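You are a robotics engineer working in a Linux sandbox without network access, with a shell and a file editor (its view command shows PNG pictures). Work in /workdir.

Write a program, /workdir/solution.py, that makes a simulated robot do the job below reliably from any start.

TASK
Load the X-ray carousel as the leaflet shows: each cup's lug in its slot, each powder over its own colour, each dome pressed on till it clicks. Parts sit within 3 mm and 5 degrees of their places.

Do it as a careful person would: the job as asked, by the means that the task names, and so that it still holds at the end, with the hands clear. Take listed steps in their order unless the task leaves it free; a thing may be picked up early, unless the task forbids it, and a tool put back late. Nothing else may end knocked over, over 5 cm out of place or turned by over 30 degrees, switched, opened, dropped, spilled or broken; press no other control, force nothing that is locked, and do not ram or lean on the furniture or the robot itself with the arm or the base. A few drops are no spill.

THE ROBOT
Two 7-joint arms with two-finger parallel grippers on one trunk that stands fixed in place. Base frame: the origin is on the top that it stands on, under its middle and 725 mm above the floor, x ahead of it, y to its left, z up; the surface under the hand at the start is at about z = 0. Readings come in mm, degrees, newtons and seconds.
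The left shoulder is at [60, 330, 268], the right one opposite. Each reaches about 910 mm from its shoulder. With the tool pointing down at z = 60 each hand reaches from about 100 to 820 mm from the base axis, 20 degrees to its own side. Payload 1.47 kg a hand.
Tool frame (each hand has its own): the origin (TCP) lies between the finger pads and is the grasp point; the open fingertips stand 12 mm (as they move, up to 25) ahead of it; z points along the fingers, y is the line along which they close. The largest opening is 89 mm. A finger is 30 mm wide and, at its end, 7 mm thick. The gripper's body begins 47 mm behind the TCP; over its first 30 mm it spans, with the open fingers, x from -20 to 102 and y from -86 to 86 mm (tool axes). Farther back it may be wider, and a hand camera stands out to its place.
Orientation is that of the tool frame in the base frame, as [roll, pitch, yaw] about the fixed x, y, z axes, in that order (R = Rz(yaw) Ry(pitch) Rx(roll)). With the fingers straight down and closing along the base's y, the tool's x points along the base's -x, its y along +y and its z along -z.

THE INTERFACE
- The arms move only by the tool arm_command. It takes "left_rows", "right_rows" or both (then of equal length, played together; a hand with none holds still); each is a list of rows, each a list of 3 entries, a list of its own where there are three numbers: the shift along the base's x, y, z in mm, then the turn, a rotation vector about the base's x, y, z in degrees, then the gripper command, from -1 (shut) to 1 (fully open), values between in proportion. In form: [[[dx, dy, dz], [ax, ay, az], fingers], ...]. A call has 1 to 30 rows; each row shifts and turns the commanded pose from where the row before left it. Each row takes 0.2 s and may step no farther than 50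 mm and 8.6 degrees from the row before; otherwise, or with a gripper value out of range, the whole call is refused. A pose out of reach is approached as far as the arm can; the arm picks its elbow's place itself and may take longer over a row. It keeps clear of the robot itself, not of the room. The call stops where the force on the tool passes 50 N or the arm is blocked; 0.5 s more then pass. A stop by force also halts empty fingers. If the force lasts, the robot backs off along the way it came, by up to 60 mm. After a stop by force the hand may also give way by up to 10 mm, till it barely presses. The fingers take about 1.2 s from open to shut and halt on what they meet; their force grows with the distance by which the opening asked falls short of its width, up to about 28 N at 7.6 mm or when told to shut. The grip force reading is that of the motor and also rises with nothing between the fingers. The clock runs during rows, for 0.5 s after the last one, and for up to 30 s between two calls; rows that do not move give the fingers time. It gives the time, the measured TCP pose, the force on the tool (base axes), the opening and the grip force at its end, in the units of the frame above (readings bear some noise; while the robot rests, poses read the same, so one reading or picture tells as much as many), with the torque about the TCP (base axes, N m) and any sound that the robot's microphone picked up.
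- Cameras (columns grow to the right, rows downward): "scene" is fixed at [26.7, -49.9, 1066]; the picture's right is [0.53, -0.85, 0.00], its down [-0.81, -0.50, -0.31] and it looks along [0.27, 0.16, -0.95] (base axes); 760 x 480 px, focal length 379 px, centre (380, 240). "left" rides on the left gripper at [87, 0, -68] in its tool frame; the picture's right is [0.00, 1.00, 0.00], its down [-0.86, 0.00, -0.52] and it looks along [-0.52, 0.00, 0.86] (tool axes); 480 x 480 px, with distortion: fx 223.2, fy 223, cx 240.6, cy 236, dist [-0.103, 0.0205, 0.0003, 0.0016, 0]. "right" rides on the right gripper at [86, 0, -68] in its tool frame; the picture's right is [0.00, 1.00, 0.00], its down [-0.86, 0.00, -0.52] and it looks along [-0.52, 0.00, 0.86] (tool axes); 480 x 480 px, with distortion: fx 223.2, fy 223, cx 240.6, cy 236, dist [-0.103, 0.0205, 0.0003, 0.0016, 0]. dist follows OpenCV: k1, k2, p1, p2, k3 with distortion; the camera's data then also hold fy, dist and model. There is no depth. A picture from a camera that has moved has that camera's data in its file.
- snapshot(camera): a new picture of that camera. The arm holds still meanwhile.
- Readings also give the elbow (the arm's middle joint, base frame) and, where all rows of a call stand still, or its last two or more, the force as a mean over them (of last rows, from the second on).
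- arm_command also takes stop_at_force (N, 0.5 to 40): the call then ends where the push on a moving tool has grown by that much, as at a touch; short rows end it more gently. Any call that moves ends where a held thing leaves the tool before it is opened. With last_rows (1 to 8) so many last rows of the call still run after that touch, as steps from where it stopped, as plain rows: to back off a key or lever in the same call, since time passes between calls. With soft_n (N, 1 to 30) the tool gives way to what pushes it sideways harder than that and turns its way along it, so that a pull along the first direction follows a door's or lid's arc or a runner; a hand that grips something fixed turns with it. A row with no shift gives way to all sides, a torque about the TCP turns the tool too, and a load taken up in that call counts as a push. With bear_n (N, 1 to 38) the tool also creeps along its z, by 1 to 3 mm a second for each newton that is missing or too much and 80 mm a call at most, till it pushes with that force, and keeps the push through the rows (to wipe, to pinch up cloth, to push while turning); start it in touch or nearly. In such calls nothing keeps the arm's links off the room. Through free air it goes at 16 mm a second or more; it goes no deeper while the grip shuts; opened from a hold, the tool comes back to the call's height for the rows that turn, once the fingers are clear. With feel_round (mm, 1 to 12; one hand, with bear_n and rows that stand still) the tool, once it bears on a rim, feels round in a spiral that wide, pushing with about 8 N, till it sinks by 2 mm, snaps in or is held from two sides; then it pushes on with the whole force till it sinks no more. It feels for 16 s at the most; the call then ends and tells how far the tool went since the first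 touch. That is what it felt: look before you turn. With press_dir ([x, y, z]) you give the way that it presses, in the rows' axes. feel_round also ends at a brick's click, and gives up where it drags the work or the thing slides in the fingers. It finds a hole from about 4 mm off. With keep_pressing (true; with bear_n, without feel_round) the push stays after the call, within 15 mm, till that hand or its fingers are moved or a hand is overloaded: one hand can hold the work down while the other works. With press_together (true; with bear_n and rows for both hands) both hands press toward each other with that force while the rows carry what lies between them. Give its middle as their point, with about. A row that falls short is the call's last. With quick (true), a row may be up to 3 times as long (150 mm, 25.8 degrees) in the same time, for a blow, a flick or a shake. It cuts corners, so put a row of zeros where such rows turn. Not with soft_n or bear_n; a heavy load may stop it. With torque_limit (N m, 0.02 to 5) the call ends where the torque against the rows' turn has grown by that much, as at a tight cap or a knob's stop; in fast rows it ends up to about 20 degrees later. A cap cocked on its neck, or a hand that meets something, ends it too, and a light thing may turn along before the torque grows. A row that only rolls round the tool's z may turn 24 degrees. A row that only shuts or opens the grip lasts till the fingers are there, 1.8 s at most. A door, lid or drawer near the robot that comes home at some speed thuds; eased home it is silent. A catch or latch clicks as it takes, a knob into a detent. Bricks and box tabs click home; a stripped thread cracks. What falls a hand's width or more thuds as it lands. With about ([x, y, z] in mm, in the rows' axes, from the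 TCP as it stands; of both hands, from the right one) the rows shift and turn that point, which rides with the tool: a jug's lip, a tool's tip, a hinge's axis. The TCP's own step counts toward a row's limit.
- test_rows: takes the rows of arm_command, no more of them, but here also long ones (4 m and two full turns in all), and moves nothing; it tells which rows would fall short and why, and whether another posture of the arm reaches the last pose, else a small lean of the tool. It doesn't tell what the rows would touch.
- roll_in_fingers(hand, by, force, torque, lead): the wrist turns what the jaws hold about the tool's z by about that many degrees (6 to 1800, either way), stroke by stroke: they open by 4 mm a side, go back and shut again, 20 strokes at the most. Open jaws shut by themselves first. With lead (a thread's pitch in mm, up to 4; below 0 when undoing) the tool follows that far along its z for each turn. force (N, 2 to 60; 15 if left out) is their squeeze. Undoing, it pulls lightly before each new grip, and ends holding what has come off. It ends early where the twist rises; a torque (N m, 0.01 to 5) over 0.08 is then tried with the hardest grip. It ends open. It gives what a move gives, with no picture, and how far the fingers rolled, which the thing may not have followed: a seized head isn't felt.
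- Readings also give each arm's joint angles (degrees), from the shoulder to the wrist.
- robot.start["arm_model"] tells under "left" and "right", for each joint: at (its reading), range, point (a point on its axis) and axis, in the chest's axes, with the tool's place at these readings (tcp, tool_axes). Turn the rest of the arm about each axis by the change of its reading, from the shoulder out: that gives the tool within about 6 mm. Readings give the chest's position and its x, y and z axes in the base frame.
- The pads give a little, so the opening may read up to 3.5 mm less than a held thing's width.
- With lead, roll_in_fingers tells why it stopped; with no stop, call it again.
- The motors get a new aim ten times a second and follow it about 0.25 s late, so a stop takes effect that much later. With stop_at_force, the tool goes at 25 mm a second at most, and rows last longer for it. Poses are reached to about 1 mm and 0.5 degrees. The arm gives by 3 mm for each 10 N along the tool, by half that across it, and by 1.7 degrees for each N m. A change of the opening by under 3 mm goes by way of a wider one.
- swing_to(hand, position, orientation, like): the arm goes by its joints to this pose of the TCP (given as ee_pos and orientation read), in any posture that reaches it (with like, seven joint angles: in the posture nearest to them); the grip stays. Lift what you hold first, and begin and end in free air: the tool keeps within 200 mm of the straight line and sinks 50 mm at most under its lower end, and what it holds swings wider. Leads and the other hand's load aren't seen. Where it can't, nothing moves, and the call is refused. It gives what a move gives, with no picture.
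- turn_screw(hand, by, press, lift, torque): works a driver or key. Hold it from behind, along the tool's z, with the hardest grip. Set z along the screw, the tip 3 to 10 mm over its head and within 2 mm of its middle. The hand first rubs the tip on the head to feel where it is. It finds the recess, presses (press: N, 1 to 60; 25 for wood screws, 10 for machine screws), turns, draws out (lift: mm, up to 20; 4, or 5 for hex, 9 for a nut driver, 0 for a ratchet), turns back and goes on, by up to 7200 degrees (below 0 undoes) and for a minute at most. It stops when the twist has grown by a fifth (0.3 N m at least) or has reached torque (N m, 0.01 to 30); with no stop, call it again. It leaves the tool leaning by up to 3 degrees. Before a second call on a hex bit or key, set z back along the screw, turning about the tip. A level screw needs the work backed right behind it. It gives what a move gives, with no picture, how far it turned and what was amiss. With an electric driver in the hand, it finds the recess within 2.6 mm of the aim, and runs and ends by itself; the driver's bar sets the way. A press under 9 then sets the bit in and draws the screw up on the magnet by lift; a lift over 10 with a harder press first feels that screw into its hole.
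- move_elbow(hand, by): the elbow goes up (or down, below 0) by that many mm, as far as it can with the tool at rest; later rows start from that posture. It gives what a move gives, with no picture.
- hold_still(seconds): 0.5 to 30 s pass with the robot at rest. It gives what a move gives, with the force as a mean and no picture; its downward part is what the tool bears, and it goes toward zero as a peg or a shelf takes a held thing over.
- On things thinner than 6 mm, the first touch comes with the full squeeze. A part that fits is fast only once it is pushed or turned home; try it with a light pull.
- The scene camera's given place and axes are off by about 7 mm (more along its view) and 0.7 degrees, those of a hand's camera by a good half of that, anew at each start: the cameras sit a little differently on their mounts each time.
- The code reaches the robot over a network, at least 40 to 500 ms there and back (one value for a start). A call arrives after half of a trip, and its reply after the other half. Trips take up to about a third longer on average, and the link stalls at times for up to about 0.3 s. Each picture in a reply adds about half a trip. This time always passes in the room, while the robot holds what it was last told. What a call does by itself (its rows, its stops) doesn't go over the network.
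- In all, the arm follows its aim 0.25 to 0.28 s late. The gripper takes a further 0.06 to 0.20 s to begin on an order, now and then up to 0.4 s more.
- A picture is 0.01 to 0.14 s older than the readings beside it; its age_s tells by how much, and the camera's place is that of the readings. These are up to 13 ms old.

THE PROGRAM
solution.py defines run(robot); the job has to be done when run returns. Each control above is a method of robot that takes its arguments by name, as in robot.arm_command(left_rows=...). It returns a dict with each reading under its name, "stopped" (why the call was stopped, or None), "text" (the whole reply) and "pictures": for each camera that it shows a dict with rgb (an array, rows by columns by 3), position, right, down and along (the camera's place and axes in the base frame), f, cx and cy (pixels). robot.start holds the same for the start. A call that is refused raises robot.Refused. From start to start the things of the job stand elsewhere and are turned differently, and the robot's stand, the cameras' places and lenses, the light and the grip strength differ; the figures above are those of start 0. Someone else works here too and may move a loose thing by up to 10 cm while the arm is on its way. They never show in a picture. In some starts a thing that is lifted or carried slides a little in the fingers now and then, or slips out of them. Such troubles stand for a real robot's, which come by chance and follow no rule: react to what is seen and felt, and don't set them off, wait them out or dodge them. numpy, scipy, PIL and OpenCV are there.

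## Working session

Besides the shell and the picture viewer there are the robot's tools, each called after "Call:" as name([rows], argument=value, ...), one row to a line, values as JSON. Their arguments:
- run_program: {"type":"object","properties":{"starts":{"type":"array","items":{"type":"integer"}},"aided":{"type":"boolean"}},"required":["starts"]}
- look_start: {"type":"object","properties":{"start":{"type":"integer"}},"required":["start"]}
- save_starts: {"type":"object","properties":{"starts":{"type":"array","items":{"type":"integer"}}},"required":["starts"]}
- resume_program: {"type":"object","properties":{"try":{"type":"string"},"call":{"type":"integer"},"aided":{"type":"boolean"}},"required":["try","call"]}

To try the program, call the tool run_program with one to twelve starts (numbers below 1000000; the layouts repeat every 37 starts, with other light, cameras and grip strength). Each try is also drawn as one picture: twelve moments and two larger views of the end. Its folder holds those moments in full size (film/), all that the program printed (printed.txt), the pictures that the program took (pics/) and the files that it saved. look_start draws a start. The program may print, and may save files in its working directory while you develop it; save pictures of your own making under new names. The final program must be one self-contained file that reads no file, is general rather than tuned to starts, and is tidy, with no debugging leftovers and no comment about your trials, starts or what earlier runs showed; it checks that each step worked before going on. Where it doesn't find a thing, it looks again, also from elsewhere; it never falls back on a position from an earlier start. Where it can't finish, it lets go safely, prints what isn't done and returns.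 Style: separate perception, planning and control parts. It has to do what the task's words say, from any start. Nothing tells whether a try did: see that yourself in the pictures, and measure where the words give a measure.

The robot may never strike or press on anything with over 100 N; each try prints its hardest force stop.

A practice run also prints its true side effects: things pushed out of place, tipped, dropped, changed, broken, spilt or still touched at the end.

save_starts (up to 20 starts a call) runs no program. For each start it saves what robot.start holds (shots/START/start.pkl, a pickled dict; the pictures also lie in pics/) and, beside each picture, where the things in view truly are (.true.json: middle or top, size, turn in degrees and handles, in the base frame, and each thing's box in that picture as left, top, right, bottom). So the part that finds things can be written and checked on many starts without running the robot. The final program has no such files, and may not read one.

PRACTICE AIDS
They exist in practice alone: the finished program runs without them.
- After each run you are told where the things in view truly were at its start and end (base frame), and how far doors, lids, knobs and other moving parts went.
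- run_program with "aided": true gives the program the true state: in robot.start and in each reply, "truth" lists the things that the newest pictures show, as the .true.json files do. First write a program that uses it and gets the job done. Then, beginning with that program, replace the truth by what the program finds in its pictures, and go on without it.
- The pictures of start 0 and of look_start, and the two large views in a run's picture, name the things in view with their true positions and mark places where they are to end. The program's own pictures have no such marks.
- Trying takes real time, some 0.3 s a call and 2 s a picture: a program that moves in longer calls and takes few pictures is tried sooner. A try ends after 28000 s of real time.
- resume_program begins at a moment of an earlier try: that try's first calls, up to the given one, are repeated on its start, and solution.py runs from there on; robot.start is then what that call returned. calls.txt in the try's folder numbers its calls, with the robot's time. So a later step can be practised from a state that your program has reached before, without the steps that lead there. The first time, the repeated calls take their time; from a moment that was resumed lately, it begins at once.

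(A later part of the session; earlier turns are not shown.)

```bash
cd /workdir && cat src/5_*.py src/6_*.py
```

```text
# ======================================================================================
# Planning
# ======================================================================================

HOVER = 80.0            # how far the hand stands back from a part to look at it
PATH_MARGIN = 8.0
MAX_SWIVEL = 155.0      # of the hand camera, from pointing away from the shoulder
MAX_LUG_ANGLE = 60.0    # between a held cup's lug and the hand camera, which has to see it
MAX_SEATING_LEAN = 24.0
RELAY_COST = 120.0      # of setting a part down on the way, in rows of travel


def tool_pose(position, yaw, lean=0.0):
    """The tool with its fingers down, its camera toward yaw, and its body leaning to the camera's side."""
    return upright(position, yaw) @ frame(turn=[180, 0, 0]) @ frame(turn=np.multiply.outer(lean, [0, -1, 0]))


def backed_off(tools, distance):
    return tools @ frame([0, 0, -distance])


def line(start, goal, step):
    """Tool poses, one a row and at most step apart, on the straight way to the goal."""
    count = int(max(length(origin(goal) - origin(start)) / step, length(turn_between(start, goal)) / 6)) + 1
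    return between(start, goal, np.linspace(0, 1, count + 1)[1:])


def to_polar(hand, tools):
    """Tool poses as radius, azimuth and height about the shoulder, the camera's swivel, and the lean."""
    offset = origin(tools) - SHOULDER[hand]
    azimuth = heading(offset)
    return np.stack([length(offset[..., :2]), azimuth, origin(tools)[..., 2],
                     wrap(heading(tools[..., :3, 1]) + 90 - azimuth),
                     -np.degrees(np.arcsin(tools[..., 2, 0]))], -1)


def from_polar(hand, polar):
    radius, azimuth, z, swivel, lean = np.moveaxis(polar, -1, 0)
    position = SHOULDER[hand] * [1, 1, 0] + radius[..., None] * direction(azimuth) + z[..., None] * UP
    return tool_pose(position, azimuth + swivel, lean)


def row_count(start, end):
    """How many rows it takes at an easy pace from one polar pose to another."""
    radius, azimuth, z, swivel, lean = np.moveaxis(end - start, -1, 0)
    arc = np.maximum(start[..., 0], end[..., 0]) * np.radians(azimuth)
    return np.hypot(np.sqrt(radius ** 2 + arc ** 2 + z ** 2) / 36, np.hypot(azimuth + swivel, lean) / 8)


def opening_for(shape):
    return 2 * shape.radius + 14


def carry_height(shape):
    """The least height of a carried part's foot that clears the carousel as it is then loaded."""
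    return max(shape.seat + shape.height, KNOB_TOP) + 10


def hand_spheres(gap, shape=None, grip=None):
    """The gripper, and the part that it holds, as rows of centre and radius in the tool's frame."""
    tip, half = fingertip(gap), gap / 2
    finger = np.array([[x, half + 3.5, tip - 3.5, 3.5] for x in (-11.5, -4, 4, 11.5)]
                      + [[x, half + 5, tip - 19, 7] for x in (-8, 8)]
                      + [[0, half + 10, tip - 42, 15], [0, half + 22, tip - 65, 17],
                         [0, half + 28, tip - 85, 17], [0, 28, -90, 42]])
    body = [[0, 0, -130, 52], [0, 0, -190, 52], [0, 0, -255, 55],
            [92, 0, -78, 22], [62, 0, -105, 14], [-60, 0, -115, 16]]
    load = np.c_[apply(grip, circle(shape.radius - 4, 7, 45.0)), np.full(8, 7)] if shape else np.empty((0, 4))
    return np.vstack([finger, finger * [1, -1, 1, 1], body, load])


def rod_distance(points, start, end):
    along = np.clip((points - start) @ (end - start) / length(end - start) ** 2, 0, 1)
    return length(points - start - along[..., None] * (end - start))


def solid_distance(excess):
    """Distance to a box or post from how far a point lies beyond its faces; below zero inside."""
    return length(np.maximum(excess, 0)) + np.minimum(excess.max(-1), 0)


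class Space:
    """The room that one hand has to move in."""

    def __init__(self, world, arms, hand, spheres, without=None):
        self.hand, self.spheres, self.leaflet = hand, spheres, world.leaflet
        self.posts = np.array([[*place[:2], radius, top] for place, radius, top in standing_things(world, without)])
        self.fences = room_fences(world)
        other = arms[OTHER[hand]]
        wrist, palm, camera = apply(other.tool, np.array([[0, 0, -WRIST_BACK], [0, 0, -40], [92, 0, -78]]))
        self.rods = [(*MAST, 25), (SHOULDER[OTHER[hand]], other.elbow, 95), (other.elbow, wrist, 90),
                     (wrist, palm, 85), (palm, camera, 35)]

    def slack(self, tools, floor=0.0):
        """For each tool pose, the distance to each obstacle and to each limit of the arm."""
        centres = apply(tools, self.spheres[:, :3])
        z = centres[..., 2:]
        beside = length(centres[..., None, :2] - self.posts[:, :2]) - self.posts[:, 2]
        across, back, _ = np.moveaxis((centres - origin(self.leaflet)) @ self.leaflet[:3, :3], -1, 0)
        _, depth, height = leaflet_point(0, LEAFLET_LENGTH)
        sheet = np.stack([np.abs(across) - LEAFLET_HALF_WIDTH, np.maximum(
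            z[..., 0] - height, (z[..., 0] * depth - back * height) / LEAFLET_LENGTH)], -1)
        plate = np.maximum(MAST_PLATE[0] - centres, centres - MAST_PLATE[1])
        walls = [np.maximum((limits - centres @ normals.T).min(-1), z[..., 0] - top)
                 for normals, limits, top in self.fences]
        distances = np.concatenate([
            z - floor, solid_distance(np.stack([beside, z - self.posts[:, 3]], -1)),
            np.stack([solid_distance(sheet) - 14, solid_distance(plate) - 4, *walls,
                      *(rod_distance(centres, start, end) - radius for start, end, radius in self.rods)], -1)], -1)
        return np.concatenate([(distances - self.spheres[:, 3:]).min(-2), reach_slack(self.hand, tools)], -1)

    def clearance(self, tools, floor=0.0):
        return self.slack(tools, floor).min(-1)

    def over_things(self, polar):
        """Whether a part carried at these polar poses hangs over something."""
        places = SHOULDER[self.hand] + polar[..., :1] * direction(polar[..., 1])
        return np.any([np.hypot(places[..., 0] - x, places[..., 1] - y) < radius + CUP.radius + 8
                       for x, y, radius, _ in self.posts], 0)


def standing_things(world, without):
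    """Place, radius and height of all round things, but for one part or station."""
    yield MAST[0], MAST_FOOT_RADIUS + 3, MAST_FOOT_TOP
    for shoulder in SHOULDER.values():
        yield shoulder, FLANGE_RADIUS + 3, FLANGE_TOP + 3
        yield shoulder, 58, 340
    for part in world.parts:
        if part is not without and part.error < 10:
            yield origin(part.pose), part.shape.radius, origin(part.pose)[2] + part.shape.height
            if part.lug_seen:
                yield apply(part.pose, np.array([[LUG_END - 4, 0, 0]]))[0], 5, origin(part.pose)[2] + LUG_TOP
    if world.carousel is not None:
        yield origin(world.carousel), PLATE_RADIUS, PLATE_TOP
        yield origin(world.carousel), KNOB_RADIUS, KNOB_TOP
        for colour in STATIONS:
            if colour != without:
                centre = origin(world.seat(colour, CUP))
                yield centre, RING_OUTER, RING_TOP
                yield centre, CUP.radius, world.stack_top(colour)


def room_fences(world):
    """Normals, limits and heights of fences inside which no wall or furnishing can be.

    The bench runs about along the leaflet. Walls can only lie beyond the leaflet, the robot and the
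    parts; low things such as boxes may stand nearer, along the back.
    """
    def fence(angles, supports, top):
        normals = direction(yaw_of(world.leaflet) + np.array(angles, float))
        return normals, np.max([point @ normals.T + room for points, room in supports for point in points], 0), top

    def corners(half_width, back):
        return apply(world.leaflet, lattice([-half_width, half_width], [back], [0]))

    walls = [(corners(LEAFLET_HALF_WIDTH, 190), 10), (corners(680, -200), 0),
             (SHOULDER.values(), 220), (world.places, 160)]
    boxes = [(corners(LEAFLET_HALF_WIDTH, 50), 0), (corners(680, -200), 0), (world.places, 60)]
    return [fence([-20, 0, 20, 70, 80, 90, 100, 110, 160, 180, 200], walls, 2000),
            fence([70, 80, 90, 100, 110], boxes, 68)]


def reach_slack(hand, tools):
    """How far the arm is from being too stretched, too folded, or too twisted at these poses."""
    axis = tools[..., :3, 2]
    wrist = origin(tools) - WRIST_BACK * axis - SHOULDER[hand]
    outward = unit(wrist * [1, 1, 0])
    joint = wrist - WRIST_OFFSET * unit(outward - axis * (outward * axis).sum(-1, keepdims=True))
    swivel = wrap(heading(tools[..., :3, 1]) + 90 - heading(wrist))
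    return np.stack([ARM_LENGTH - 14 - length(joint), length(wrist[..., :2]) - 196,
                     MAX_SWIVEL - np.abs(swivel), MAX_SWIVEL - np.abs(to_polar(hand, tools)[..., 3])], -1)


def plan_path(space, posture, goal, rng, laden=False):
    """Tool poses, one a row, on a free way to the goal; None where none is found.

    The way is sought over random poses in between, and its legs are checked only when they are wanted.
    A laden hand goes round other things, rather than over them, where the way is not much longer.
    """
    def leg(first, second, density=1.0):
        count = int(density * costs[first, second]) + 1
        return from_polar(space.hand, np.linspace(nodes[first], nodes[second], count + 1)[1:])

    ends = to_polar(space.hand, np.array([posture.tool, goal]))
    if abs(ends[0, 3]) > MAX_SWIVEL:
        twist = posture.joints[6] * np.sign(SHOULDER[space.hand][1])
        ends[0, 3] = twist + wrap(ends[0, 3] - twist)
    needed = np.minimum(space.slack(from_polar(space.hand, ends), CLUTTER_TOP).min(0) - 1, PATH_MARGIN)
    vias = ends[0] + (ends[1] - ends[0]) * (rng.uniform(-0.2, 1.2, (500, 1)) + rng.normal(0, 0.25, (500, 5))).clip(0, 1)
    scatter = rng.normal(0, [130, 20, 110, 30, 4], (500, 5)) * rng.uniform(0, 1, (500, 1))
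    vias += np.where([0, 0, 1, 0, 0], np.abs(scatter) * rng.integers(0, 2, (500, 1)), scatter)
    around = np.vstack([to_polar(space.hand, frame(circle(80, 0, 30.0)) @ end) for end in (posture.tool, goal)])
    around[:, 3] = np.repeat(ends[:, 3], 12) + wrap(around[:, 3] - np.repeat(ends[:, 3], 12))
    vias = np.vstack([around, vias])
    nodes = np.vstack([ends, vias[space.clearance(from_polar(space.hand, vias), CLUTTER_TOP) > PATH_MARGIN][:150]])
    costs = row_count(nodes[:, None], nodes[None]) + 0.01
    graph, checked = costs + 1 + 0.05 * np.maximum(nodes[:, 2] - ends[:, 2].max(), 0), set()
    if laden:
        graph += 3 * costs * space.over_things(np.linspace(nodes[:, None], nodes[None], 25)[1::2]).mean(0)
    for _ in range(900):
        _, previous = dijkstra(graph, indices=0, return_predecessors=True)
        if previous[1] < 0:
            break
        route = [1]
        while route[0] != 0:
            route.insert(0, previous[route[0]])
        legs = list(zip(route, route[1:]))
        for pair in set(legs) - checked:
            checked.add(pair)
            if (space.slack(leg(*pair, density=2.5), CLUTTER_TOP) < needed).any():
                graph[pair] = 0
        if all(graph[pair] for pair in legs):
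            return np.concatenate([leg(*pair) for pair in legs])
    return None


# ---- Choosing grasps, places and viewpoints -----------------------------------------------

class Grasp(NamedTuple):
    """A way to pick up a part. Without a station, the part has to be set down somewhere handier."""
    cost: float
    hand: str
    part: Part
    tool: np.ndarray
    station: str


def pose_cost(space, tools):
    """What speaks against working at these poses, counted in rows of travel; infinite if they are blocked."""
    room = reach_slack(space.hand, tools).min(-1)
    reached = room > 1
    room[reached] = np.min([space.clearance(backed_off(tools[reached], share * HOVER), floor=-99)
                            for share in (0, 0.3, 0.6, 1)], 0)
    radius, _, _, swivel, lean = to_polar(space.hand, tools).T
    cost = 2 * np.maximum(10 - room, 0) + np.maximum(radius - 520, 0) / 12 + (swivel / 70) ** 2 + 1.5 * np.abs(lean)
    return np.where(room > 1, cost, np.inf)


def grip_poses(shape, yaws, leans):
    """Tool poses, in a part's frame, that take it by its wall. A leaning tool grips near its tips' low corner."""
    off_centre = np.clip(leans / 2, -7, 7)
    lowest = np.where((np.abs(leans) <= MAX_SEATING_LEAN) | (shape is CUP), shape.free, DOME.free)
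    height = lowest + (FINGER_HALF_WIDTH - np.abs(off_centre)) * np.abs(np.sin(np.radians(leans)))
    to_tcp = np.stack(np.broadcast_arrays(-off_centre, 0, -fingertip(2 * shape.radius)), -1)
    return tool_pose(np.multiply.outer(height, UP), yaws, leans) @ frame(to_tcp)


def hand_grasps(world, arms, hand, shape, parts):
    """The grasps by which one hand can lift these parts, each with every station that it can then serve."""
    yaws, leans = lattice(np.arange(-180, 180, 10), np.arange(-36, 37, 6)).T
    holds, spheres = grip_poses(shape, yaws, leans), hand_spheres(opening_for(shape))
    lug_angles = np.abs(yaws) * (shape is CUP)
    seatable = (np.abs(leans) <= MAX_SEATING_LEAN) & (lug_angles <= MAX_LUG_ANGLE)
    same_grip = np.eye(seatable.sum()) if shape is CUP else leans[seatable, None] == leans[seatable]
    seatings = {}
    for station in world.stations_for(shape):
        seats = world.seat(station, shape) @ holds[seatable]
        cost = pose_cost(Space(world, arms, hand, spheres, station), seats) + (lug_angles[seatable] / 18) ** 2
        seatings[station] = to_polar(hand, seats), np.where(same_grip, cost, np.inf)
    for part in parts:
        tools = part.pose @ holds
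        polar = to_polar(hand, tools)
        picking = pose_cost(Space(world, arms, hand, spheres, part), tools) \
            + row_count(to_polar(hand, arms[hand].tool), polar)
        yield from (Grasp(cost + RELAY_COST, hand, part, tool, "") for cost, tool in zip(picking, tools))
        for station in world.stations_for(shape, part.colour) if part.standing else ():
            seats, seating = seatings[station]
            costs = picking[seatable] + (seating + row_count(polar[seatable, None], seats)).min(1)
            yield from (Grasp(cost, hand, part, tool, station) for cost, tool in zip(costs, tools[seatable]))


def plan_grasps(world, arms, hands, shape, parts):
    """The possible grasps of these parts, the best first.

    A part that lies on something goes before all others. Doubtful parts, and any hand but the first, cost extra.
    """
    def rank(grasp):
        return grasp.cost + 30 * (grasp.hand != hands[0]) + 150 * max(0.45 - grasp.part.score, 0) \
            + 60 * grasp.part.failures + 2 * RELAY_COST * grasp.part.standing

    grasps = [grasp for hand in hands for grasp in hand_grasps(world, left_alone(world, arms, hand), hand, shape, parts)]
    return sorted((grasp for grasp in grasps if np.isfinite(grasp.cost)), key=rank)


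def left_alone(world, arms, hand):
    """Both arms' postures as they will be when the other one is parked."""
    other = OTHER[hand]
    tool = next(iter(plan_parking(world, arms, other)), arms[other].tool)
    return {hand: arms[hand], other: arms[other]._replace(tool=tool, elbow=SHOULDER[other] + 290 * UP)}


def cheapest_first(poses, costs):
    return [poses[index] for index in np.argsort(costs) if np.isfinite(costs[index])]


def plan_seating(world, arms, hand, station, shape, grip):
    """Tool poses that put the held part in its place, the best first."""
    turns = upright(yaw=np.zeros(1) if shape is CUP else np.arange(0, 360, 10.0))
    seats = world.seat(station, shape) @ turns @ np.linalg.inv(grip)
    space = Space(world, arms, hand, hand_spheres(opening_for(shape)), station)
    return cheapest_first(seats, pose_cost(space, seats)
                          + row_count(to_polar(hand, arms[hand].tool), to_polar(hand, seats)))


def plan_resting(world, arms, hand, shape, grip):
    """Tool poses that stand the held part on open bench, handy for an arm that reaches the carousel."""
    def distance(point):
        return length((BENCH_CELLS - point)[:, :2])

    bench = cv2.convexHull(np.float32([*world.places, *SHOULDER.values(), origin(world.carousel)])[:, :2].copy())
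    on_bench = np.array([cv2.pointPolygonTest(bench, cell[:2], False) >= 0 for cell in BENCH_CELLS])
    room = np.min([distance(origin(world.carousel)) - PLATE_RADIUS, distance(MAST[0]) - 130,
                   (origin(world.leaflet) - BENCH_CELLS) @ world.leaflet[:3, 1] - 50,
                   *(distance(origin(part.pose)) - part.shape.radius - part.error for part in world.parts)], 0)
    loader = min(HANDS, key=lambda name: length(origin(world.carousel) - SHOULDER[name]))
    costs = distance(origin(arms[hand].tool)) / 36 + distance(origin(world.carousel)) / 72 \
        + np.maximum(np.abs(distance(SHOULDER[loader]) - 430) - 170, 0) + np.maximum(75 - room, 0)
    spots = cheapest_first(BENCH_CELLS, np.where(on_bench & (room > 45), costs, np.inf))[:25]
    tools = (upright(np.reshape(spots, (-1, 1, 3)), np.arange(0, 360, 15.0)) @ np.linalg.inv(grip)).reshape(-1, 4, 4)
    space = Space(world, arms, hand, hand_spheres(opening_for(shape)))
    return cheapest_first(tools, pose_cost(space, tools) + np.arange(len(tools)) / 60
                          + row_count(to_polar(hand, arms[hand].tool), to_polar(hand, tools)))


def free_poses(world, arms, hand, polar):
    """Those of these polar poses that are well clear of everything, and the rows to each."""
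    tools = from_polar(hand, polar)
    free = Space(world, arms, hand, hand_spheres(arms[hand].gap)).clearance(tools, CLUTTER_TOP) > 2 * PATH_MARGIN
    return tools[free], row_count(to_polar(hand, arms[hand].tool), polar[free])


def plan_parking(world, arms, hand):
    """Poses in which an idle arm is out of the other's way, the best first."""
    outward = np.sign(SHOULDER[hand][1])
    tools, rows = free_poses(world, arms, hand, lattice(
        [260, 320], outward * np.arange(-60, 61, 10), [300, 360], np.arange(-120, 121, 30), [0]))
    between = (SHOULDER[OTHER[hand]] + origin(world.leaflet)) / 2
    return cheapest_first(tools, rows - length((origin(tools) - between)[:, :2]) / 8)


def foresee(view, tool, tools):
    """The views that a hand camera, now at tool, would have from other tool poses."""
    for pose in tools @ np.linalg.inv(tool) @ view.pose:
        moved = copy(view)
        moved.pose = pose
        yield moved


def plan_search(world, arms, views, busy_hand, rng):
    """Hands and poses from which most of the doubtful bench shows, the best first."""
    weights = world.doubt * bench_prior(world, BENCH_CELLS)
    options = []
    for hand, view in views.items():
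        grid = lattice([260, 400, 540], np.arange(-100, 101, 25), [170, 320], [-110, 0, 110], [0])
        tools, rows = free_poses(world, arms, hand, grid + rng.uniform(-1, 1, grid.shape) * [30, 12, 20, 25, 0])
        gains = np.array([weights @ cell_quality(seen) for seen in foresee(view, arms[hand].tool, tools)])
        worth = gains / (rows + (60 if hand == busy_hand else 100))
        options += [(value, hand, tool) for value, tool in zip(worth, tools)]
    return [option[1:] for option in sorted(options, key=lambda option: -option[0])]


def plan_inspection(world, arms, hand, view, centre, side, height):
    """Poses from which the hand camera, swivelled to one side or none, sees all round a point; the best first."""
    swivel = 115 * side
    outward = direction(heading(centre - SHOULDER[hand]) + swivel)
    wished = to_polar(hand, tool_pose(centre + 30 * outward + height * UP, 0))
    wished[3] = swivel
    polar = wished + lattice([-160, -120, -80, -40, 0, 40, 80], [-8, 0, 8], [0, 40], np.arange(-60, 61, 20), [0])
    tools, _ = free_poses(world, arms, hand, polar)
    around = centre + circle(RING_CIRCLE + 15, RING_TOP)
    shown = np.array([seen.shows(around).mean() for seen in foresee(view, arms[hand].tool, tools)])
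    return cheapest_first(tools, row_count(wished, to_polar(hand, tools)) + 40 * np.maximum(0.8 - shown, 0))
```

```bash
cd /workdir && cat src/7_*.py src/8_*.py
```

```text
# ======================================================================================
# Control
# ======================================================================================

PRESS_FORCES = (8, 16, 26, 34)


class Arms:
    """The arms' last readings, and the moves that they make."""

    def __init__(self, robot):
        self.robot, self.reading = robot, robot.start
        self.aims = {hand: self[hand].tool for hand in HANDS}       # the poses from which rows count
        self.openings = dict.fromkeys(HANDS, FULL_GAP)
        self.clicked = False

    def __getitem__(self, hand):
        position, angles, elbow, joints, gap = (np.array(self.reading[f"{hand}_{name}"], float) for name in (
            "ee_pos", "orientation", "elbow", "joint angles", "finger_gap"))
        turn = Rotation.from_euler("xyz", angles, degrees=True).as_rotvec(degrees=True)
        return Posture(frame(position, turn), elbow, joints, float(gap))

    def take_reading(self, hand, reading, aim=None):
        """Keep a reply. The joints have some play, so an aim that was about reached is trusted over it."""
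        self.reading = reading
        self.clicked |= any(sound in str(reading.get("heard")) for sound in ("snap", "click"))
        tool = self[hand].tool
        reached = aim is not None and not reading["stopped"] and length(origin(tool) - origin(aim)) < 5
        self.aims[hand] = between(aim, tool, 0.25) if reached else tool

    def rows(self, hand, poses):
        fingers = 2 * self.openings[hand] / FULL_GAP - 1
        return [[(origin(end) - origin(start)).tolist(), turn_between(start, end).tolist(), fingers]
                for start, end in zip([self.aims[hand], *poses], poses)]

    def can_follow(self, hand, poses):
        some = poses[::-(len(poses) // 30 + 1)][::-1]
        try:
            return "fall short" not in self.robot.test_rows(**{f"{hand}_rows": self.rows(hand, some)})["text"]
        except self.robot.Refused:
            return False

    def play(self, hand, poses, **manner):
        """Go through the poses; gives the reason if the arm stops short, else None."""
        for first in range(0, len(poses), 30):
            some = poses[first:first + 30]
            reply = self.robot.arm_command(**{f"{hand}_rows": self.rows(hand, some)}, **manner)
            self.take_reading(hand, reply, None if "bear_n" in manner else some[-1])
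            if reply["stopped"]:
                return reply["stopped"].split(";")[0]
        return None

    def follow(self, hand, poses, **manner):
        """Go through the poses, and make sure of having arrived."""
        stopped = self.play(hand, [*poses, poses[-1], poses[-1]], **manner)
        if stopped or length(origin(self[hand].tool) - origin(poses[-1])) > 5:
            raise Setback(stopped or f"the {hand} hand fell short")

    def go_straight(self, hand, goal, step, **manner):
        self.follow(hand, line(self.aims[hand], goal, step), **manner)

    def set_opening(self, hand, opening):
        if opening != self.openings[hand]:
            self.openings[hand] = opening
            self.play(hand, [self.aims[hand]] * 2)

    def holds_something(self, hand):
        return self.openings[hand] == 0 and self[hand].gap > 3

    def holds(self, hand, shape):
        return self.openings[hand] == 0 and abs(self[hand].gap - 2 * shape.radius) < 3

    def height_over(self, hand, goal):
        return (origin(self[hand].tool) - origin(goal))[2]

    def touch_down(self, hand, goal, slow):
        """Lower the held part until it bears, slowly from this far over the goal on; gives its height then."""
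        entry = raised(goal, slow)
        self.play(hand, [*line(self.aims[hand], entry, 5), *line(entry, raised(goal, -3), 1.3)], stop_at_force=3)
        return self.height_over(hand, goal)

    def bear_down(self, hand, force, rows, **manner):
        self.play(hand, [self.aims[hand]] * rows, bear_n=force, press_dir=[0, 0, -1], **manner)

    def press_home(self, hand):
        """Press ever harder on the held part until it has clicked; tells whether it has."""
        for force in PRESS_FORCES:
            if not self.clicked and self.holds_something(hand):
                self.bear_down(hand, force, 5)
        return self.clicked

    def raise_elbow(self, hand):
        """Bring back an elbow that has strayed to the side; the tool stays where it is."""
        posture = self[hand]
        wrist = origin(backed_off(posture.tool, WRIST_BACK)) - SHOULDER[hand]
        if abs(direction(heading(wrist) + 90) @ (posture.elbow - SHOULDER[hand])) > 50:
            with suppress(self.robot.Refused):
                self.take_reading(hand, self.robot.move_elbow(hand=hand, by=300), self.aims[hand])

    def twisted(self, hand):
        return abs(self[hand].joints[2]) > 95

    def untwist(self, hand):
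        """Bring the arm back to its plain posture, if it can get there. The tool has to be in open air."""
        side = np.sign(SHOULDER[hand][1])
        _, azimuth, _, swivel, _ = to_polar(hand, self[hand].tool)
        plain = [float(angle) for angle in (-side * azimuth, -15, 0, 130, 0, 60, side * swivel)]
        with suppress(self.robot.Refused):
            self.take_reading(hand, self.robot.swing_to(hand=hand, position=self.reading[f"{hand}_ee_pos"],
                                                        orientation=self.reading[f"{hand}_orientation"], like=plain))


# ======================================================================================
# The job
# ======================================================================================

MAX_ROUNDS = 24         # of picking up, for each kind of part
MAX_SEARCHES = 14       # looks in a row that bring no part to light
SEATED = 1.5            # a part that stops within this height of its seat is home
LYING_SCORE = 0.4


class Job:
    """Loads the carousel part by part, checking each step and taking stock after a setback."""

    def __init__(self, robot):
        self.robot, self.world, self.arms = robot, World(), Arms(robot)
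        self.cameras = Cameras(robot, self.arms, self.world)
        self.rng = np.random.default_rng(0)
        self.hand = None                    # the hand at work; the other is parked
        self.parked = set()
        self.held, self.grip = None, None   # the part in that hand, and its pose in the tool's frame
        self.lost = None                    # a part that has to be looked for where it last was

    # ---- Getting about ----

    def travel(self, goals, then=lambda goal: goal):
        """Take the hand to the first goal that has a free way and from which the arm can go on to then(goal)."""
        hand, arms = self.hand, self.arms
        load = (self.held.shape, self.grip) if self.held else ()
        space = Space(self.world, arms, hand, hand_spheres(arms[hand].gap, *load))
        for index in spread_out(len(goals)):
            path = plan_path(space, arms[hand], goals[index], self.rng, laden=bool(load))
            if path is not None and arms.can_follow(hand, [*path, then(goals[index])]):
                self.parked.discard(hand)
                arms.follow(hand, path)
                arms.raise_elbow(hand)
                return index
        raise Setback(f"the {hand} hand has no free way")

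    def lift(self):
        """Draw the hand back along its axis until it, and what it holds, is over all that stands around."""
        hand, tool = self.hand, self.arms.aims[self.hand]
        wanted = carry_height(self.held.shape) - origin(tool @ self.grip)[2] if self.held else 105 - origin(tool)[2]
        if wanted > 2:
            self.arms.go_straight(hand, from_polar(hand, to_polar(hand, backed_off(tool, wanted / -tool[2, 2]))), 20)

    def park(self):
        if self.hand not in self.parked:
            self.travel(plan_parking(self.world, self.arms, self.hand))
            if self.arms.twisted(self.hand) and not self.held:
                self.arms.untwist(self.hand)
            self.parked.add(self.hand)

    def take_turn(self, hand):
        """Give the bench to this hand."""
        self.hand = OTHER[hand]
        self.park()
        self.hand = hand
        if self.arms.twisted(hand):
            self.park()

    # ---- Looking ----

    def look(self, camera=None):
        self.cameras.note(self.cameras.view(camera or self.hand))

    def survey(self):
        """Find the leaflet, which tells how the bench lies, and then all that shows from the start."""
        pictures = self.robot.start["pictures"]
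        for _ in range(3):
            views = [self.cameras.view(camera, pictures.get(camera)) for camera in (*HANDS, "scene")]
            self.world.leaflet, pictures = find_leaflet(views), {}
            if self.world.leaflet is not None:
                for view in views:
                    hide_leaflet(view, self.world.leaflet)
                    self.cameras.note(view)
                return
        raise Setback("the leaflet is not to be seen")

    def search(self):
        """Look once more, from where most of the doubtful bench shows."""
        views = {hand: self.cameras.blank_view(hand) for hand in HANDS}
        options = plan_search(self.world, self.arms, views, self.hand, self.rng)
        if options:
            self.take_turn(options[0][0])
            self.travel([tool for hand, tool in options if hand == self.hand])
            self.look()
        self.look("scene")

    def inspect(self, place):
        """Three views from different sides of the point that place() gives."""
        hand, arms = self.hand, self.arms
        arms.set_opening(hand, FULL_GAP)
        first_side = np.copysign(1, to_polar(hand, arms[hand].tool)[3])
        views = []
        for side, height in zip(first_side * np.array([1, 0, -1]), (130, 90, 110)):
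            self.travel(plan_inspection(self.world, arms, hand, self.cameras.blank_view(hand), place(), side, height))
            views.append(self.cameras.view(hand))
            self.cameras.note(views[-1])
        return views

    def calibrate(self):
        """Find how the hand's camera sits, from three views of the carousel."""
        if self.hand not in self.cameras.calibrated:
            if not self.cameras.calibrate(self.hand, self.inspect(lambda: origin(self.world.carousel))):
                self.look("scene")
                raise Setback("the views of the carousel do not agree")

    def seek_lost(self):
        """Look closely for a lost part that may lie on the carousel or on another part."""
        part, world = self.lost, self.world
        centre = origin(world.carousel)
        if length((origin(part.pose) - centre)[:2]) > 220:
            centre = origin(part.pose) * [1, 1, 0]
        self.calibrate()
        part.pose, score = find_lying(self.inspect(lambda: centre), world, part, centre, 115)
        if score > LYING_SCORE:
            part.lug_seen, part.error = False, 2.0
            world.parts.append(part)
        self.lost = None

    # ---- Picking up ----

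    def wanted(self, shape):
        return [part for part in self.world.parts if part.shape is shape and self.world.stations_for(shape, part.colour)]

    def hover(self, part):
        """Go to stand over the part, ready for the best grasp that the hand can reach; gives that grasp."""
        grasps = plan_grasps(self.world, self.arms, [self.hand], part.shape, [part])
        return grasps[self.travel([backed_off(grasp.tool, HOVER) for grasp in grasps],
                                  lambda goal: backed_off(goal, -HOVER))]

    def reach_for(self, hand, part):
        """Bring the hand over the part and look closely; gives the grasp to take."""
        self.take_turn(hand)
        self.calibrate()
        self.arms.openings[hand] = opening_for(part.shape)
        measured = not part.standing
        for _ in range(5):
            if part not in self.world.parts:
                raise Setback(f"a {part} is not where it was seen")
            grasp = self.hover(part)
            if measured:
                return grasp
            before = part.pose
            self.look()
            lug_wanted = part.shape is CUP and grasp.station and not part.lug_seen
            measured = part.pose is not before and part.error < 2 and not lug_wanted
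        raise Setback(f"a {part} cannot be measured")

    def pick(self, grasp):
        """Grip the part, and measure how it sits in the fingers."""
        hand, part, arms = self.hand, grasp.part, self.arms
        arms.go_straight(hand, backed_off(grasp.tool, 30), 25)
        arms.go_straight(hand, grasp.tool, 5, stop_at_force=6)
        arms.set_opening(hand, 0)
        if not (arms.holds(hand, part.shape) if part.standing else arms.holds_something(hand)):
            raise Setback(f"the {hand} hand did not get hold of the {part}")
        tool = arms[hand].tool
        grip = np.linalg.inv(tool) @ part.pose
        grip[1, 3] = 0
        if part.standing:
            arms.clicked = False
            pose = measure_held(self.cameras.view(hand), part, tool @ grip, unit(tool[:3, 0] * [1, 1, 0]), (-12, 12))
            if pose is None:
                raise Setback(f"what the {hand} hand holds does not look like a {part}")
            grip = np.linalg.inv(tool) @ pose
        self.world.parts.remove(part)
        self.held, self.grip = part, grip

    # ---- Carrying and setting down ----

    def carry(self, plan):
        """Carry the part over the best of the planned places; gives that one."""
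        self.lift()
        tools = plan()
        if not tools:
            raise Setback(f"there is no room to put the {self.held} down")
        height = carry_height(self.held.shape) - origin(tools[0] @ self.grip)[2]
        return tools[self.travel([raised(tool, height) for tool in tools], lambda goal: raised(goal, -height))]

    def check_grip(self, view):
        """Take note if the held part has slid, and mask it in the view; tells whether it still sits well."""
        tool, part = self.arms[self.hand].tool, self.held
        pose = measure_held(view, part, tool @ self.grip, -UP, (-5, 9))
        if pose is not None:
            slid = abs(origin(pose)[2] - origin(tool @ self.grip)[2]) > SEATED
            self.grip = np.linalg.inv(tool) @ (pose if slid else raised(pose, (origin(tool @ self.grip) - origin(pose))[2]))
        hide_part(view, part.shape, tool @ self.grip, 8 if pose is None else 2)
        return pose is not None and self.arms.holds(self.hand, part.shape)

    def let_go(self):
        self.arms.set_opening(self.hand, opening_for(self.held.shape) - 4)
        self.held = None
        self.lift()

    def rest(self):
        """Stand the held part on open bench."""
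        def plan():
            return plan_resting(self.world, self.arms, self.hand, part.shape, self.grip)

        part = self.held
        self.carry(plan)
        view = self.cameras.view(self.hand)
        self.check_grip(view)
        self.cameras.note(view)
        self.arms.touch_down(self.hand, raised(self.carry(plan), -2), slow=12)
        pose = self.arms[self.hand].tool @ self.grip
        part.pose, part.error = upright(origin(pose) * [1, 1, 0], yaw_of(pose)), 5.0
        self.world.parts.append(part)
        self.let_go()

    def seat(self, station):
        """Put the held part in its place at a station, and press it on if it is a dome."""
        part, world = self.held, self.world
        for attempt in range(3):
            self.carry(lambda: plan_seating(world, self.arms, self.hand, station, part.shape, self.grip))
            view, expected = self.cameras.view(self.hand), world.seat(station, part.shape)
            if not self.check_grip(view):
                raise Setback(f"the {part} no longer sits well in the fingers")
            if not self.cameras.note_carousel(view):
                if not self.cameras.note_carousel(self.cameras.view("scene")):
                    raise Setback("the carousel is not where it was")
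            elif length(origin(world.seat(station, part.shape)) - origin(expected)) < 8 and self.insert(station, attempt):
                self.leave(station)
                return
        self.lost = Part(part.shape, world.seat(station, part.shape), part.colour)
        raise Setback(f"the {part} does not go into its place")

    def insert(self, station, attempt):
        """Lower the part into its place, a little to one side or the other if it meets the rim."""
        hand, shape, arms = self.hand, self.held.shape, self.arms
        seat = self.world.seat(station, shape)
        if shape is not CUP:
            seat = upright(origin(seat), yaw_of(arms[hand].tool @ self.grip))
        goal, entry = seat @ np.linalg.inv(self.grip), shape.depth + 3
        for aside in (0, 0.7, -0.7):
            aim = frame(aside * direction(yaw_of(goal) + 90 * attempt)) @ goal
            if aside:
                arms.go_straight(hand, raised(aim, entry), 10)
            height = arms.touch_down(hand, aim, slow=entry)
            if height < SEATED or height > entry or arms.clicked or not arms.holds(hand, shape):
                break
        else:
            if attempt > 0:
                arms.bear_down(hand, 8, 3, feel_round=3)
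        if not arms.holds(hand, shape):
            raise Setback(f"the {self.held} slipped")
        height = arms.height_over(hand, goal)
        return arms.clicked or (-SEATED < height < 3 and arms.press_home(hand)) if shape is DOME else abs(height) < SEATED

    def leave(self, station):
        """Let go of a part that is home, and see that it stays so."""
        part = self.held
        part.pose = self.world.seat(station, part.shape)
        self.let_go()
        view = self.cameras.view(self.hand)
        self.world.loaded[station] += 1
        self.cameras.note(view)

    # ---- The whole ----

    def recover(self):
        """After a setback: set down what is held, or look for it if it fell, and get the hand clear."""
        hand, arms, world = self.hand, self.arms, self.world
        if self.held and arms.holds_something(hand) and not arms.clicked:
            self.rest()
        elif self.held:
            self.held.pose = arms[hand].tool @ self.grip
            self.held, self.lost = None, self.held
            world.suspect(origin(self.lost.pose))
        for part in [part for part in world.parts if not part.standing]:
            world.parts.remove(part)
            self.lost = part
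        if arms.openings[hand] == 0:
            arms.set_opening(hand, max(arms[hand].gap + 10, opening_for(POWDER)))
        self.lift()
        arms.set_opening(hand, FULL_GAP)
        known = list(world.parts)
        self.look()
        if self.lost and any(part not in known and str(part) == str(self.lost) and part.score > 0.6 for part in world.parts):
            self.lost = None
        if self.lost:
            self.seek_lost()

    def load_next(self, shape):
        """Take one part of this kind to its place, or nearer to it; tells whether there was one to take."""
        world = self.world
        for _ in range(MAX_SEARCHES):
            hands = sorted(HANDS, key=lambda hand: hand != self.hand)
            grasps = world.carousel is not None and plan_grasps(world, self.arms, hands, shape, self.wanted(shape))
            if grasps:
                break
            self.search()
        else:
            return False
        part = grasps[0].part
        part.failures += 1
        grasp = self.reach_for(grasps[0].hand, part)
        self.pick(grasp)
        part.failures -= 1
        if station := world.station_capped_by(part):
            self.arms.press_home(self.hand)
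            self.leave(station)
        elif grasp.station:
            self.seat(grasp.station)
        else:
            self.rest()
        return True

    def load_all(self, shape):
        troubled = False
        for _ in range(MAX_ROUNDS):
            try:
                if troubled:
                    self.recover()
                    troubled = False
                if not self.world.stations_for(shape) or not self.load_next(shape):
                    return
            except (Setback, self.robot.Refused) as setback:
                print(f"Setback: {setback}.")
                troubled = True

    def stand_down(self):
        """Set down what is still held, right where it is if need be, and get the hand clear."""
        if self.held and self.arms.holds_something(self.hand):
            with suppress(Setback, self.robot.Refused):
                self.rest()
        with suppress(Setback, self.robot.Refused):
            if self.held:
                tool = self.arms.aims[self.hand]
                self.arms.touch_down(self.hand, raised(tool, -origin(tool @ self.grip)[2]), slow=12)
                self.let_go()
            if self.hand:
                self.park()


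def spread_out(count):
    """A few of the indices below count: the first ones, and then ever fewer."""
    return [index for index in (0, 1, 2, 4, 7, 12, 20, 33, 54, 88) if index < count]


def run(robot):
    job = Job(robot)
    try:
        job.survey()
        for shape in STACK:
            job.load_all(shape)
            if job.world.stations_for(shape):
                raise Setback(f"not every {shape.name} could be put in its place")
    except Setback as setback:
        print(f"Stopping: {setback}.")
    finally:
        job.stand_down()
    undone = [f"the {shape.name} at {station}" for station, count in job.world.loaded.items() for shape in STACK[count:]]
    print(f"Not done: {', '.join(undone)}." if undone else "The carousel is loaded.")
```

```bash
cd /workdir && ls dev runs && cat dev/mk.sh dev/hooks.py dev/drop.py dev/v.sh dev/ed.py dev/sv.py
```

```text
dev:
M3.npy
M5.npy
a.txt
b.txt
calR.npy
cu.py
cv0.py
dr.py
drop.py
e1.py
e2.py
e3.py
e4.py
e5.py
e6.py
ed.py
g1.py
g2.py
g3.py
g4.py
g5.py
g6.py
g7.py
h1.py
h2.py
h3.py
h4.py
h5.py
hooks.py
ld.py
mk.sh
p1.py
p2.py
sheet.py
short.py
sl.py
sol_built.py
sv.py
t1.py
t10.py
t11.py
t12.py
t13.py
t2.py
t2b.py
t3.py
t4.py
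t4b.py
t5.py
t5a.py
t6.py
t7.py
t8.py
t9.py
tr.py
v.sh
x.py
xlib.py

runs:
003_start3
004_start3
005_start3
006_start3
007_start40
007_start77
008_start3
009_start5
010_start13
011_start13
012_start20
012_start3
012_start40
012_start5
013_start3
014_start13
014_start15
014_start21
014_start3
014_start33
014_start7
#!/bin/bash
cd /workdir; cat src/[1-8]_*.py > solution.py; [ "$1" = final ] || cat dev/hooks.py $1 >> solution.py; python3 -m py_compile solution.py; wc -l solution.py


# ---------------- development hooks (not part of the final program) ----------------
import pickle as _pk, time as _tm, traceback as _tb
np.set_printoptions(suppress=True, precision=1, linewidth=220)
_LOG = open('log.txt', 'w'); _REC = []
def _log(*a): print(*a, file=_LOG, flush=True)
class _Spy:
    def __init__(s, r): s.r = r; s.start = r.start; s.Refused = r.Refused; s.n = 0; s.last = r.start; s.truth = None
    def __getattr__(s, name):
        f = getattr(s.r, name)
        def g(**k):
            s.n += 1; r = f(**k)
            if name == 'snapshot':
                s.truth = r.get('truth'); j = s.job
                _REC.append(dict(n=s.n, cam=k['camera'], pic=r['pictures'][k['camera']], read={'truth': s.truth}, last={a: b for a, b in s.last.items() if a not in ('pictures', 'arm_model')},
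                    tag=[f.name for f in _tb.extract_stack() if f.name in vars(Job)], mount=j.cameras.mounts.get(k['camera']), cal=k['camera'] in j.cameras.calibrated, grip=j.grip, held=j.held and (j.held.shape.name, j.held.colour),
                    loaded=dict(j.world.loaded), carousel=j.world.carousel, leaflet=j.world.leaflet))
                _log(f'   #{s.n} snap {len(_REC)-1} {k["camera"]}')
            elif name == 'test_rows':
                if 'every row' not in r['text']: _log(f'   #{s.n} TEST', r['text'][:330].replace('\n', ' '))
            else:
                h = k.get('hand') or ('left' if 'left_rows' in k else 'right'); s.last = r
                _log(f'   #{s.n} t{r["t"]} {name[:5]} {h[0]} n{len(k.get(h+"_rows", []))}', {a: b for a, b in k.items() if a in ('stop_at_force', 'bear_n', 'feel_round', 'soft_n')} or '', np.array(r[h+'_ee_pos']), np.array(r[h+'_orientation']), 'F', np.array(r[h+'_force']), 'gap', r[h+'_finger_gap'],
                     'J', np.round(r[h+'_joint angles']).astype(int), ('STOP ' + r['stopped'][:90]) if r['stopped'] else '', ('HEARD ' + str(r['heard'])) if r.get('heard') else '', _held(s.job, r, h))
            return r
        return g
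def _p(T): return f'{origin(T)} yaw {yaw_of(T):.1f} tilt {min(tilt_of(T),180-tilt_of(T)):.1f}'
def _g(T): return f'{np.round(origin(T),2).tolist()} pitch {np.degrees(np.arcsin(T[0,2])):.1f} spin {yaw_of(T):.1f}'
def _true(spy, T):
    if not spy.truth: return ''
    t = min([t for t in spy.truth if 'sample' in t['name'] and 'carou' not in t['name']] or spy.truth, key=lambda t: length(np.array(t['centre']) - origin(T) - [0, 0, 10]))
    c = np.array([*t['centre'][:2], t['foot_top_z'][0]]) - (4 * direction(t['yaw']) if 'cup' in t['name'] else 0)
    return f"| TRUE {t['name']} err {origin(T)-c} yaw {t['yaw']} tilt {t['tilt']}"
def _held(j, r, h):
    if not (j.held and r.get('truth')): return ''
    T = frame(r[h+'_ee_pos']); T[:3,:3] = Rotation.from_euler('xyz', r[h+'_orientation'], degrees=True).as_matrix(); P = T @ j.grip
    mid = apply(P, np.array([[4 * (j.held.shape is CUP), 0, j.held.shape.height / 2]]))[0]
    t = min(r['truth'], key=lambda t: length(np.array(t['centre']) - mid))
    return f"HELD d{(np.array(t['centre']) - mid) @ T[:3,:3]} yaw {wrap(t['yaw'] - yaw_of(P)):.0f} tilt {t['tilt']}"
def _wrap(cls, name, pre=None, post=None):
    f = getattr(cls, name)
    def g(self, *a, **k):
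        if pre: _log(name, pre(self, *a, **k))
        try: r = f(self, *a, **k)
        except Setback as e:
            if not hasattr(e, 'seen'): _log('SETBACK in', name, e); e.seen = 1
            raise
        if post: _log(' ', name, '->', post(self, r, *a, **k))
        return r
    setattr(cls, name, g)
def _parts(w): return ' '.join(f"{str(p)[0]}{p.shape.name[0] if p.colour else ''}{origin(p.pose)[:2 if p.pose[2,3]<1 else 3].round().astype(int).tolist()}e{p.error:.0f}s{p.score*10:.0f}{'L'*p.lug_seen}".replace(' ', '') for p in w.parts)
_wrap(Job, 'survey', None, lambda j, r: _p(j.world.leaflet) + _parts(j.world))
_wrap(Job, 'search', lambda j: '', lambda j, r: _parts(j.world))
_wrap(Job, 'calibrate', lambda j: j.hand, lambda j, r: f'{origin(j.cameras.mounts[j.hand])} {_p(j.world.carousel)}')
_wrap(Job, 'reach_for', lambda j, h, p: f'=========== {h} {p} {_p(p.pose)} real {_tm.time()-_T0:.0f} | {_parts(j.world)}', lambda j, g, h, p: f'{g.station or "RELAY"} cost {g.cost:.0f} {_p(p.pose)} tool {to_polar(h, g.tool)} {_true(j.robot, p.pose)}')
_wrap(Job, 'pick', None, lambda j, r, g: _g(j.grip))
_wrap(Job, 'check_grip', None, lambda j, r, v: f'{r} ' + _g(j.grip) + _true(j.robot, j.arms[j.hand].tool @ j.grip))
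_wrap(Job, 'insert', lambda j, s, *a, **k: f'{s} {a} carousel {_p(j.world.carousel)}', lambda j, r, *a, **k: r)
_wrap(Arms, 'touch_down', None, lambda a, r, h, g, **k: f'off {origin(a[h].tool)-origin(g)}')
for _n in ('recover', 'rest', 'seek_lost', 'leave'): _wrap(Job, _n, lambda j, *a: j.hand)
for _n in ('seat', 'travel', 'load_next'): _wrap(Job, _n)
_fl = find_lying
def find_lying(views, world, part, centre, reach):
    P, sc = _fl(views, world, part, centre, reach)
    _REC[-1]['lying'] = (part.shape.name, part.colour, centre, reach, [(p.shape.name, p.pose, p.colour) for p in world.parts], world.carousel)
    if P is not None: _log('LYING', len(views), part, _p(P), f'score {sc:.2f}', _true(_SPY, P))
    return P, sc
_run = run
def run(robot):
    global _T0, _SPY
    _T0 = _tm.time(); _SPY = spy = _Spy(robot); init = Job.__init__
    def hook(self, r): init(self, r); spy.job = self
    Job.__init__ = hook
    try: _run(spy)
    finally: _pk.dump(_REC, open('shots.pkl', 'wb')); _log('END real', _tm.time() - _T0)
_follow = Arms.follow; _DR = {}
def _dfollow(self, hand, poses, **k):
    j = _SPY.job; st = [f.name for f in _tb.extract_stack()]
    rng = _DR.setdefault('rng', np.random.default_rng(int(abs(_SPY.start['left_ee_pos'][0]) * 10)))
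    key = sum(j.world.loaded.values())
    if j.held and 'seat' in st and st[-3] == 'travel' and key not in _DR:
        _DR[key] = 1
        if rng.random() < 0.6:
            n = int(rng.integers(0, 7)); poses = list(poses)
            if n == 0: poses += [frame([*rng.normal(0, 1.8, 2), -10]) @ poses[-1] @ upright(yaw=rng.normal(0, 2.5))] * 3
            poses = (poses + [poses[-1]] * 2)[-29:] if len(poses) < 28 else None
            rows = self.rows(hand, poses)
            for row in rows[-max(n, 1):]: row[2] = 2 * (2 * j.held.shape.radius + 6) / FULL_GAP - 1
            _log('INJECT', n)
            self.take_reading(hand, self.robot.arm_command(**{hand + '_rows': rows}), poses[-1])
            self.play(hand, [poses[-1]] * 2)
            raise Setback('injected drop')
    return _follow(self, hand, poses, **k)
Arms.follow = lambda self, hand, poses, **k: (_dfollow if len(poses) < 24 else _follow)(self, hand, poses, **k)
#!/bin/bash
# v.sh run from to
sed -n "$2,$3p" /workdir/runs/$1/log.txt | sed 's/  */ /g; s/\[ /[/g; s/ \]/]/g; s/. *stop_at_force.: /sf/' | sed "s/ J \[[-0-9 ]*\]//; s/STOP stopped in row [0-9]* ([a-z]* hand): the force.*; t[a-z ]*/STOPF /" | cut -c1-${4:-200}
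def rep(f,*pairs):
    p='/workdir/src/'+f; s=open(p).read()
    for a,b in zip(pairs[::2],pairs[1::2]):
        assert a in s,(f,a[:60]); s=s.replace(a,b)
    open(p,'w').write(s)
def cut(f,start,end,new):
    p='/workdir/src/'+f; s=open(p).read(); i=s.index(start); j=s.index(end,i+1) if end else len(s)
    open(p,'w').write(s[:i]+new+s[j:])
from cu import *
def fullview(s):
    v=mkview(s,s['mount'],2 if s['cal'] else 6) if s['cam']!='scene' else View(s['pic'],camera_pose(s['pic']),25)
    hide_stand(v)
    for h in HANDS:
        if h!=s['cam']: hide_arm(v,h,np.array(s['last'][h+'_elbow']),tool_of(s['last'],h))
    hide_leaflet(v,s['leaflet']); return v
if __name__=='__main__':
    Sx=shots(sys.argv[1]); save_sheet([cv2.resize(draw(fullview(Sx[int(i)])),(480,480)) for i in sys.argv[2:]],min(3,len(sys.argv)-2))
```

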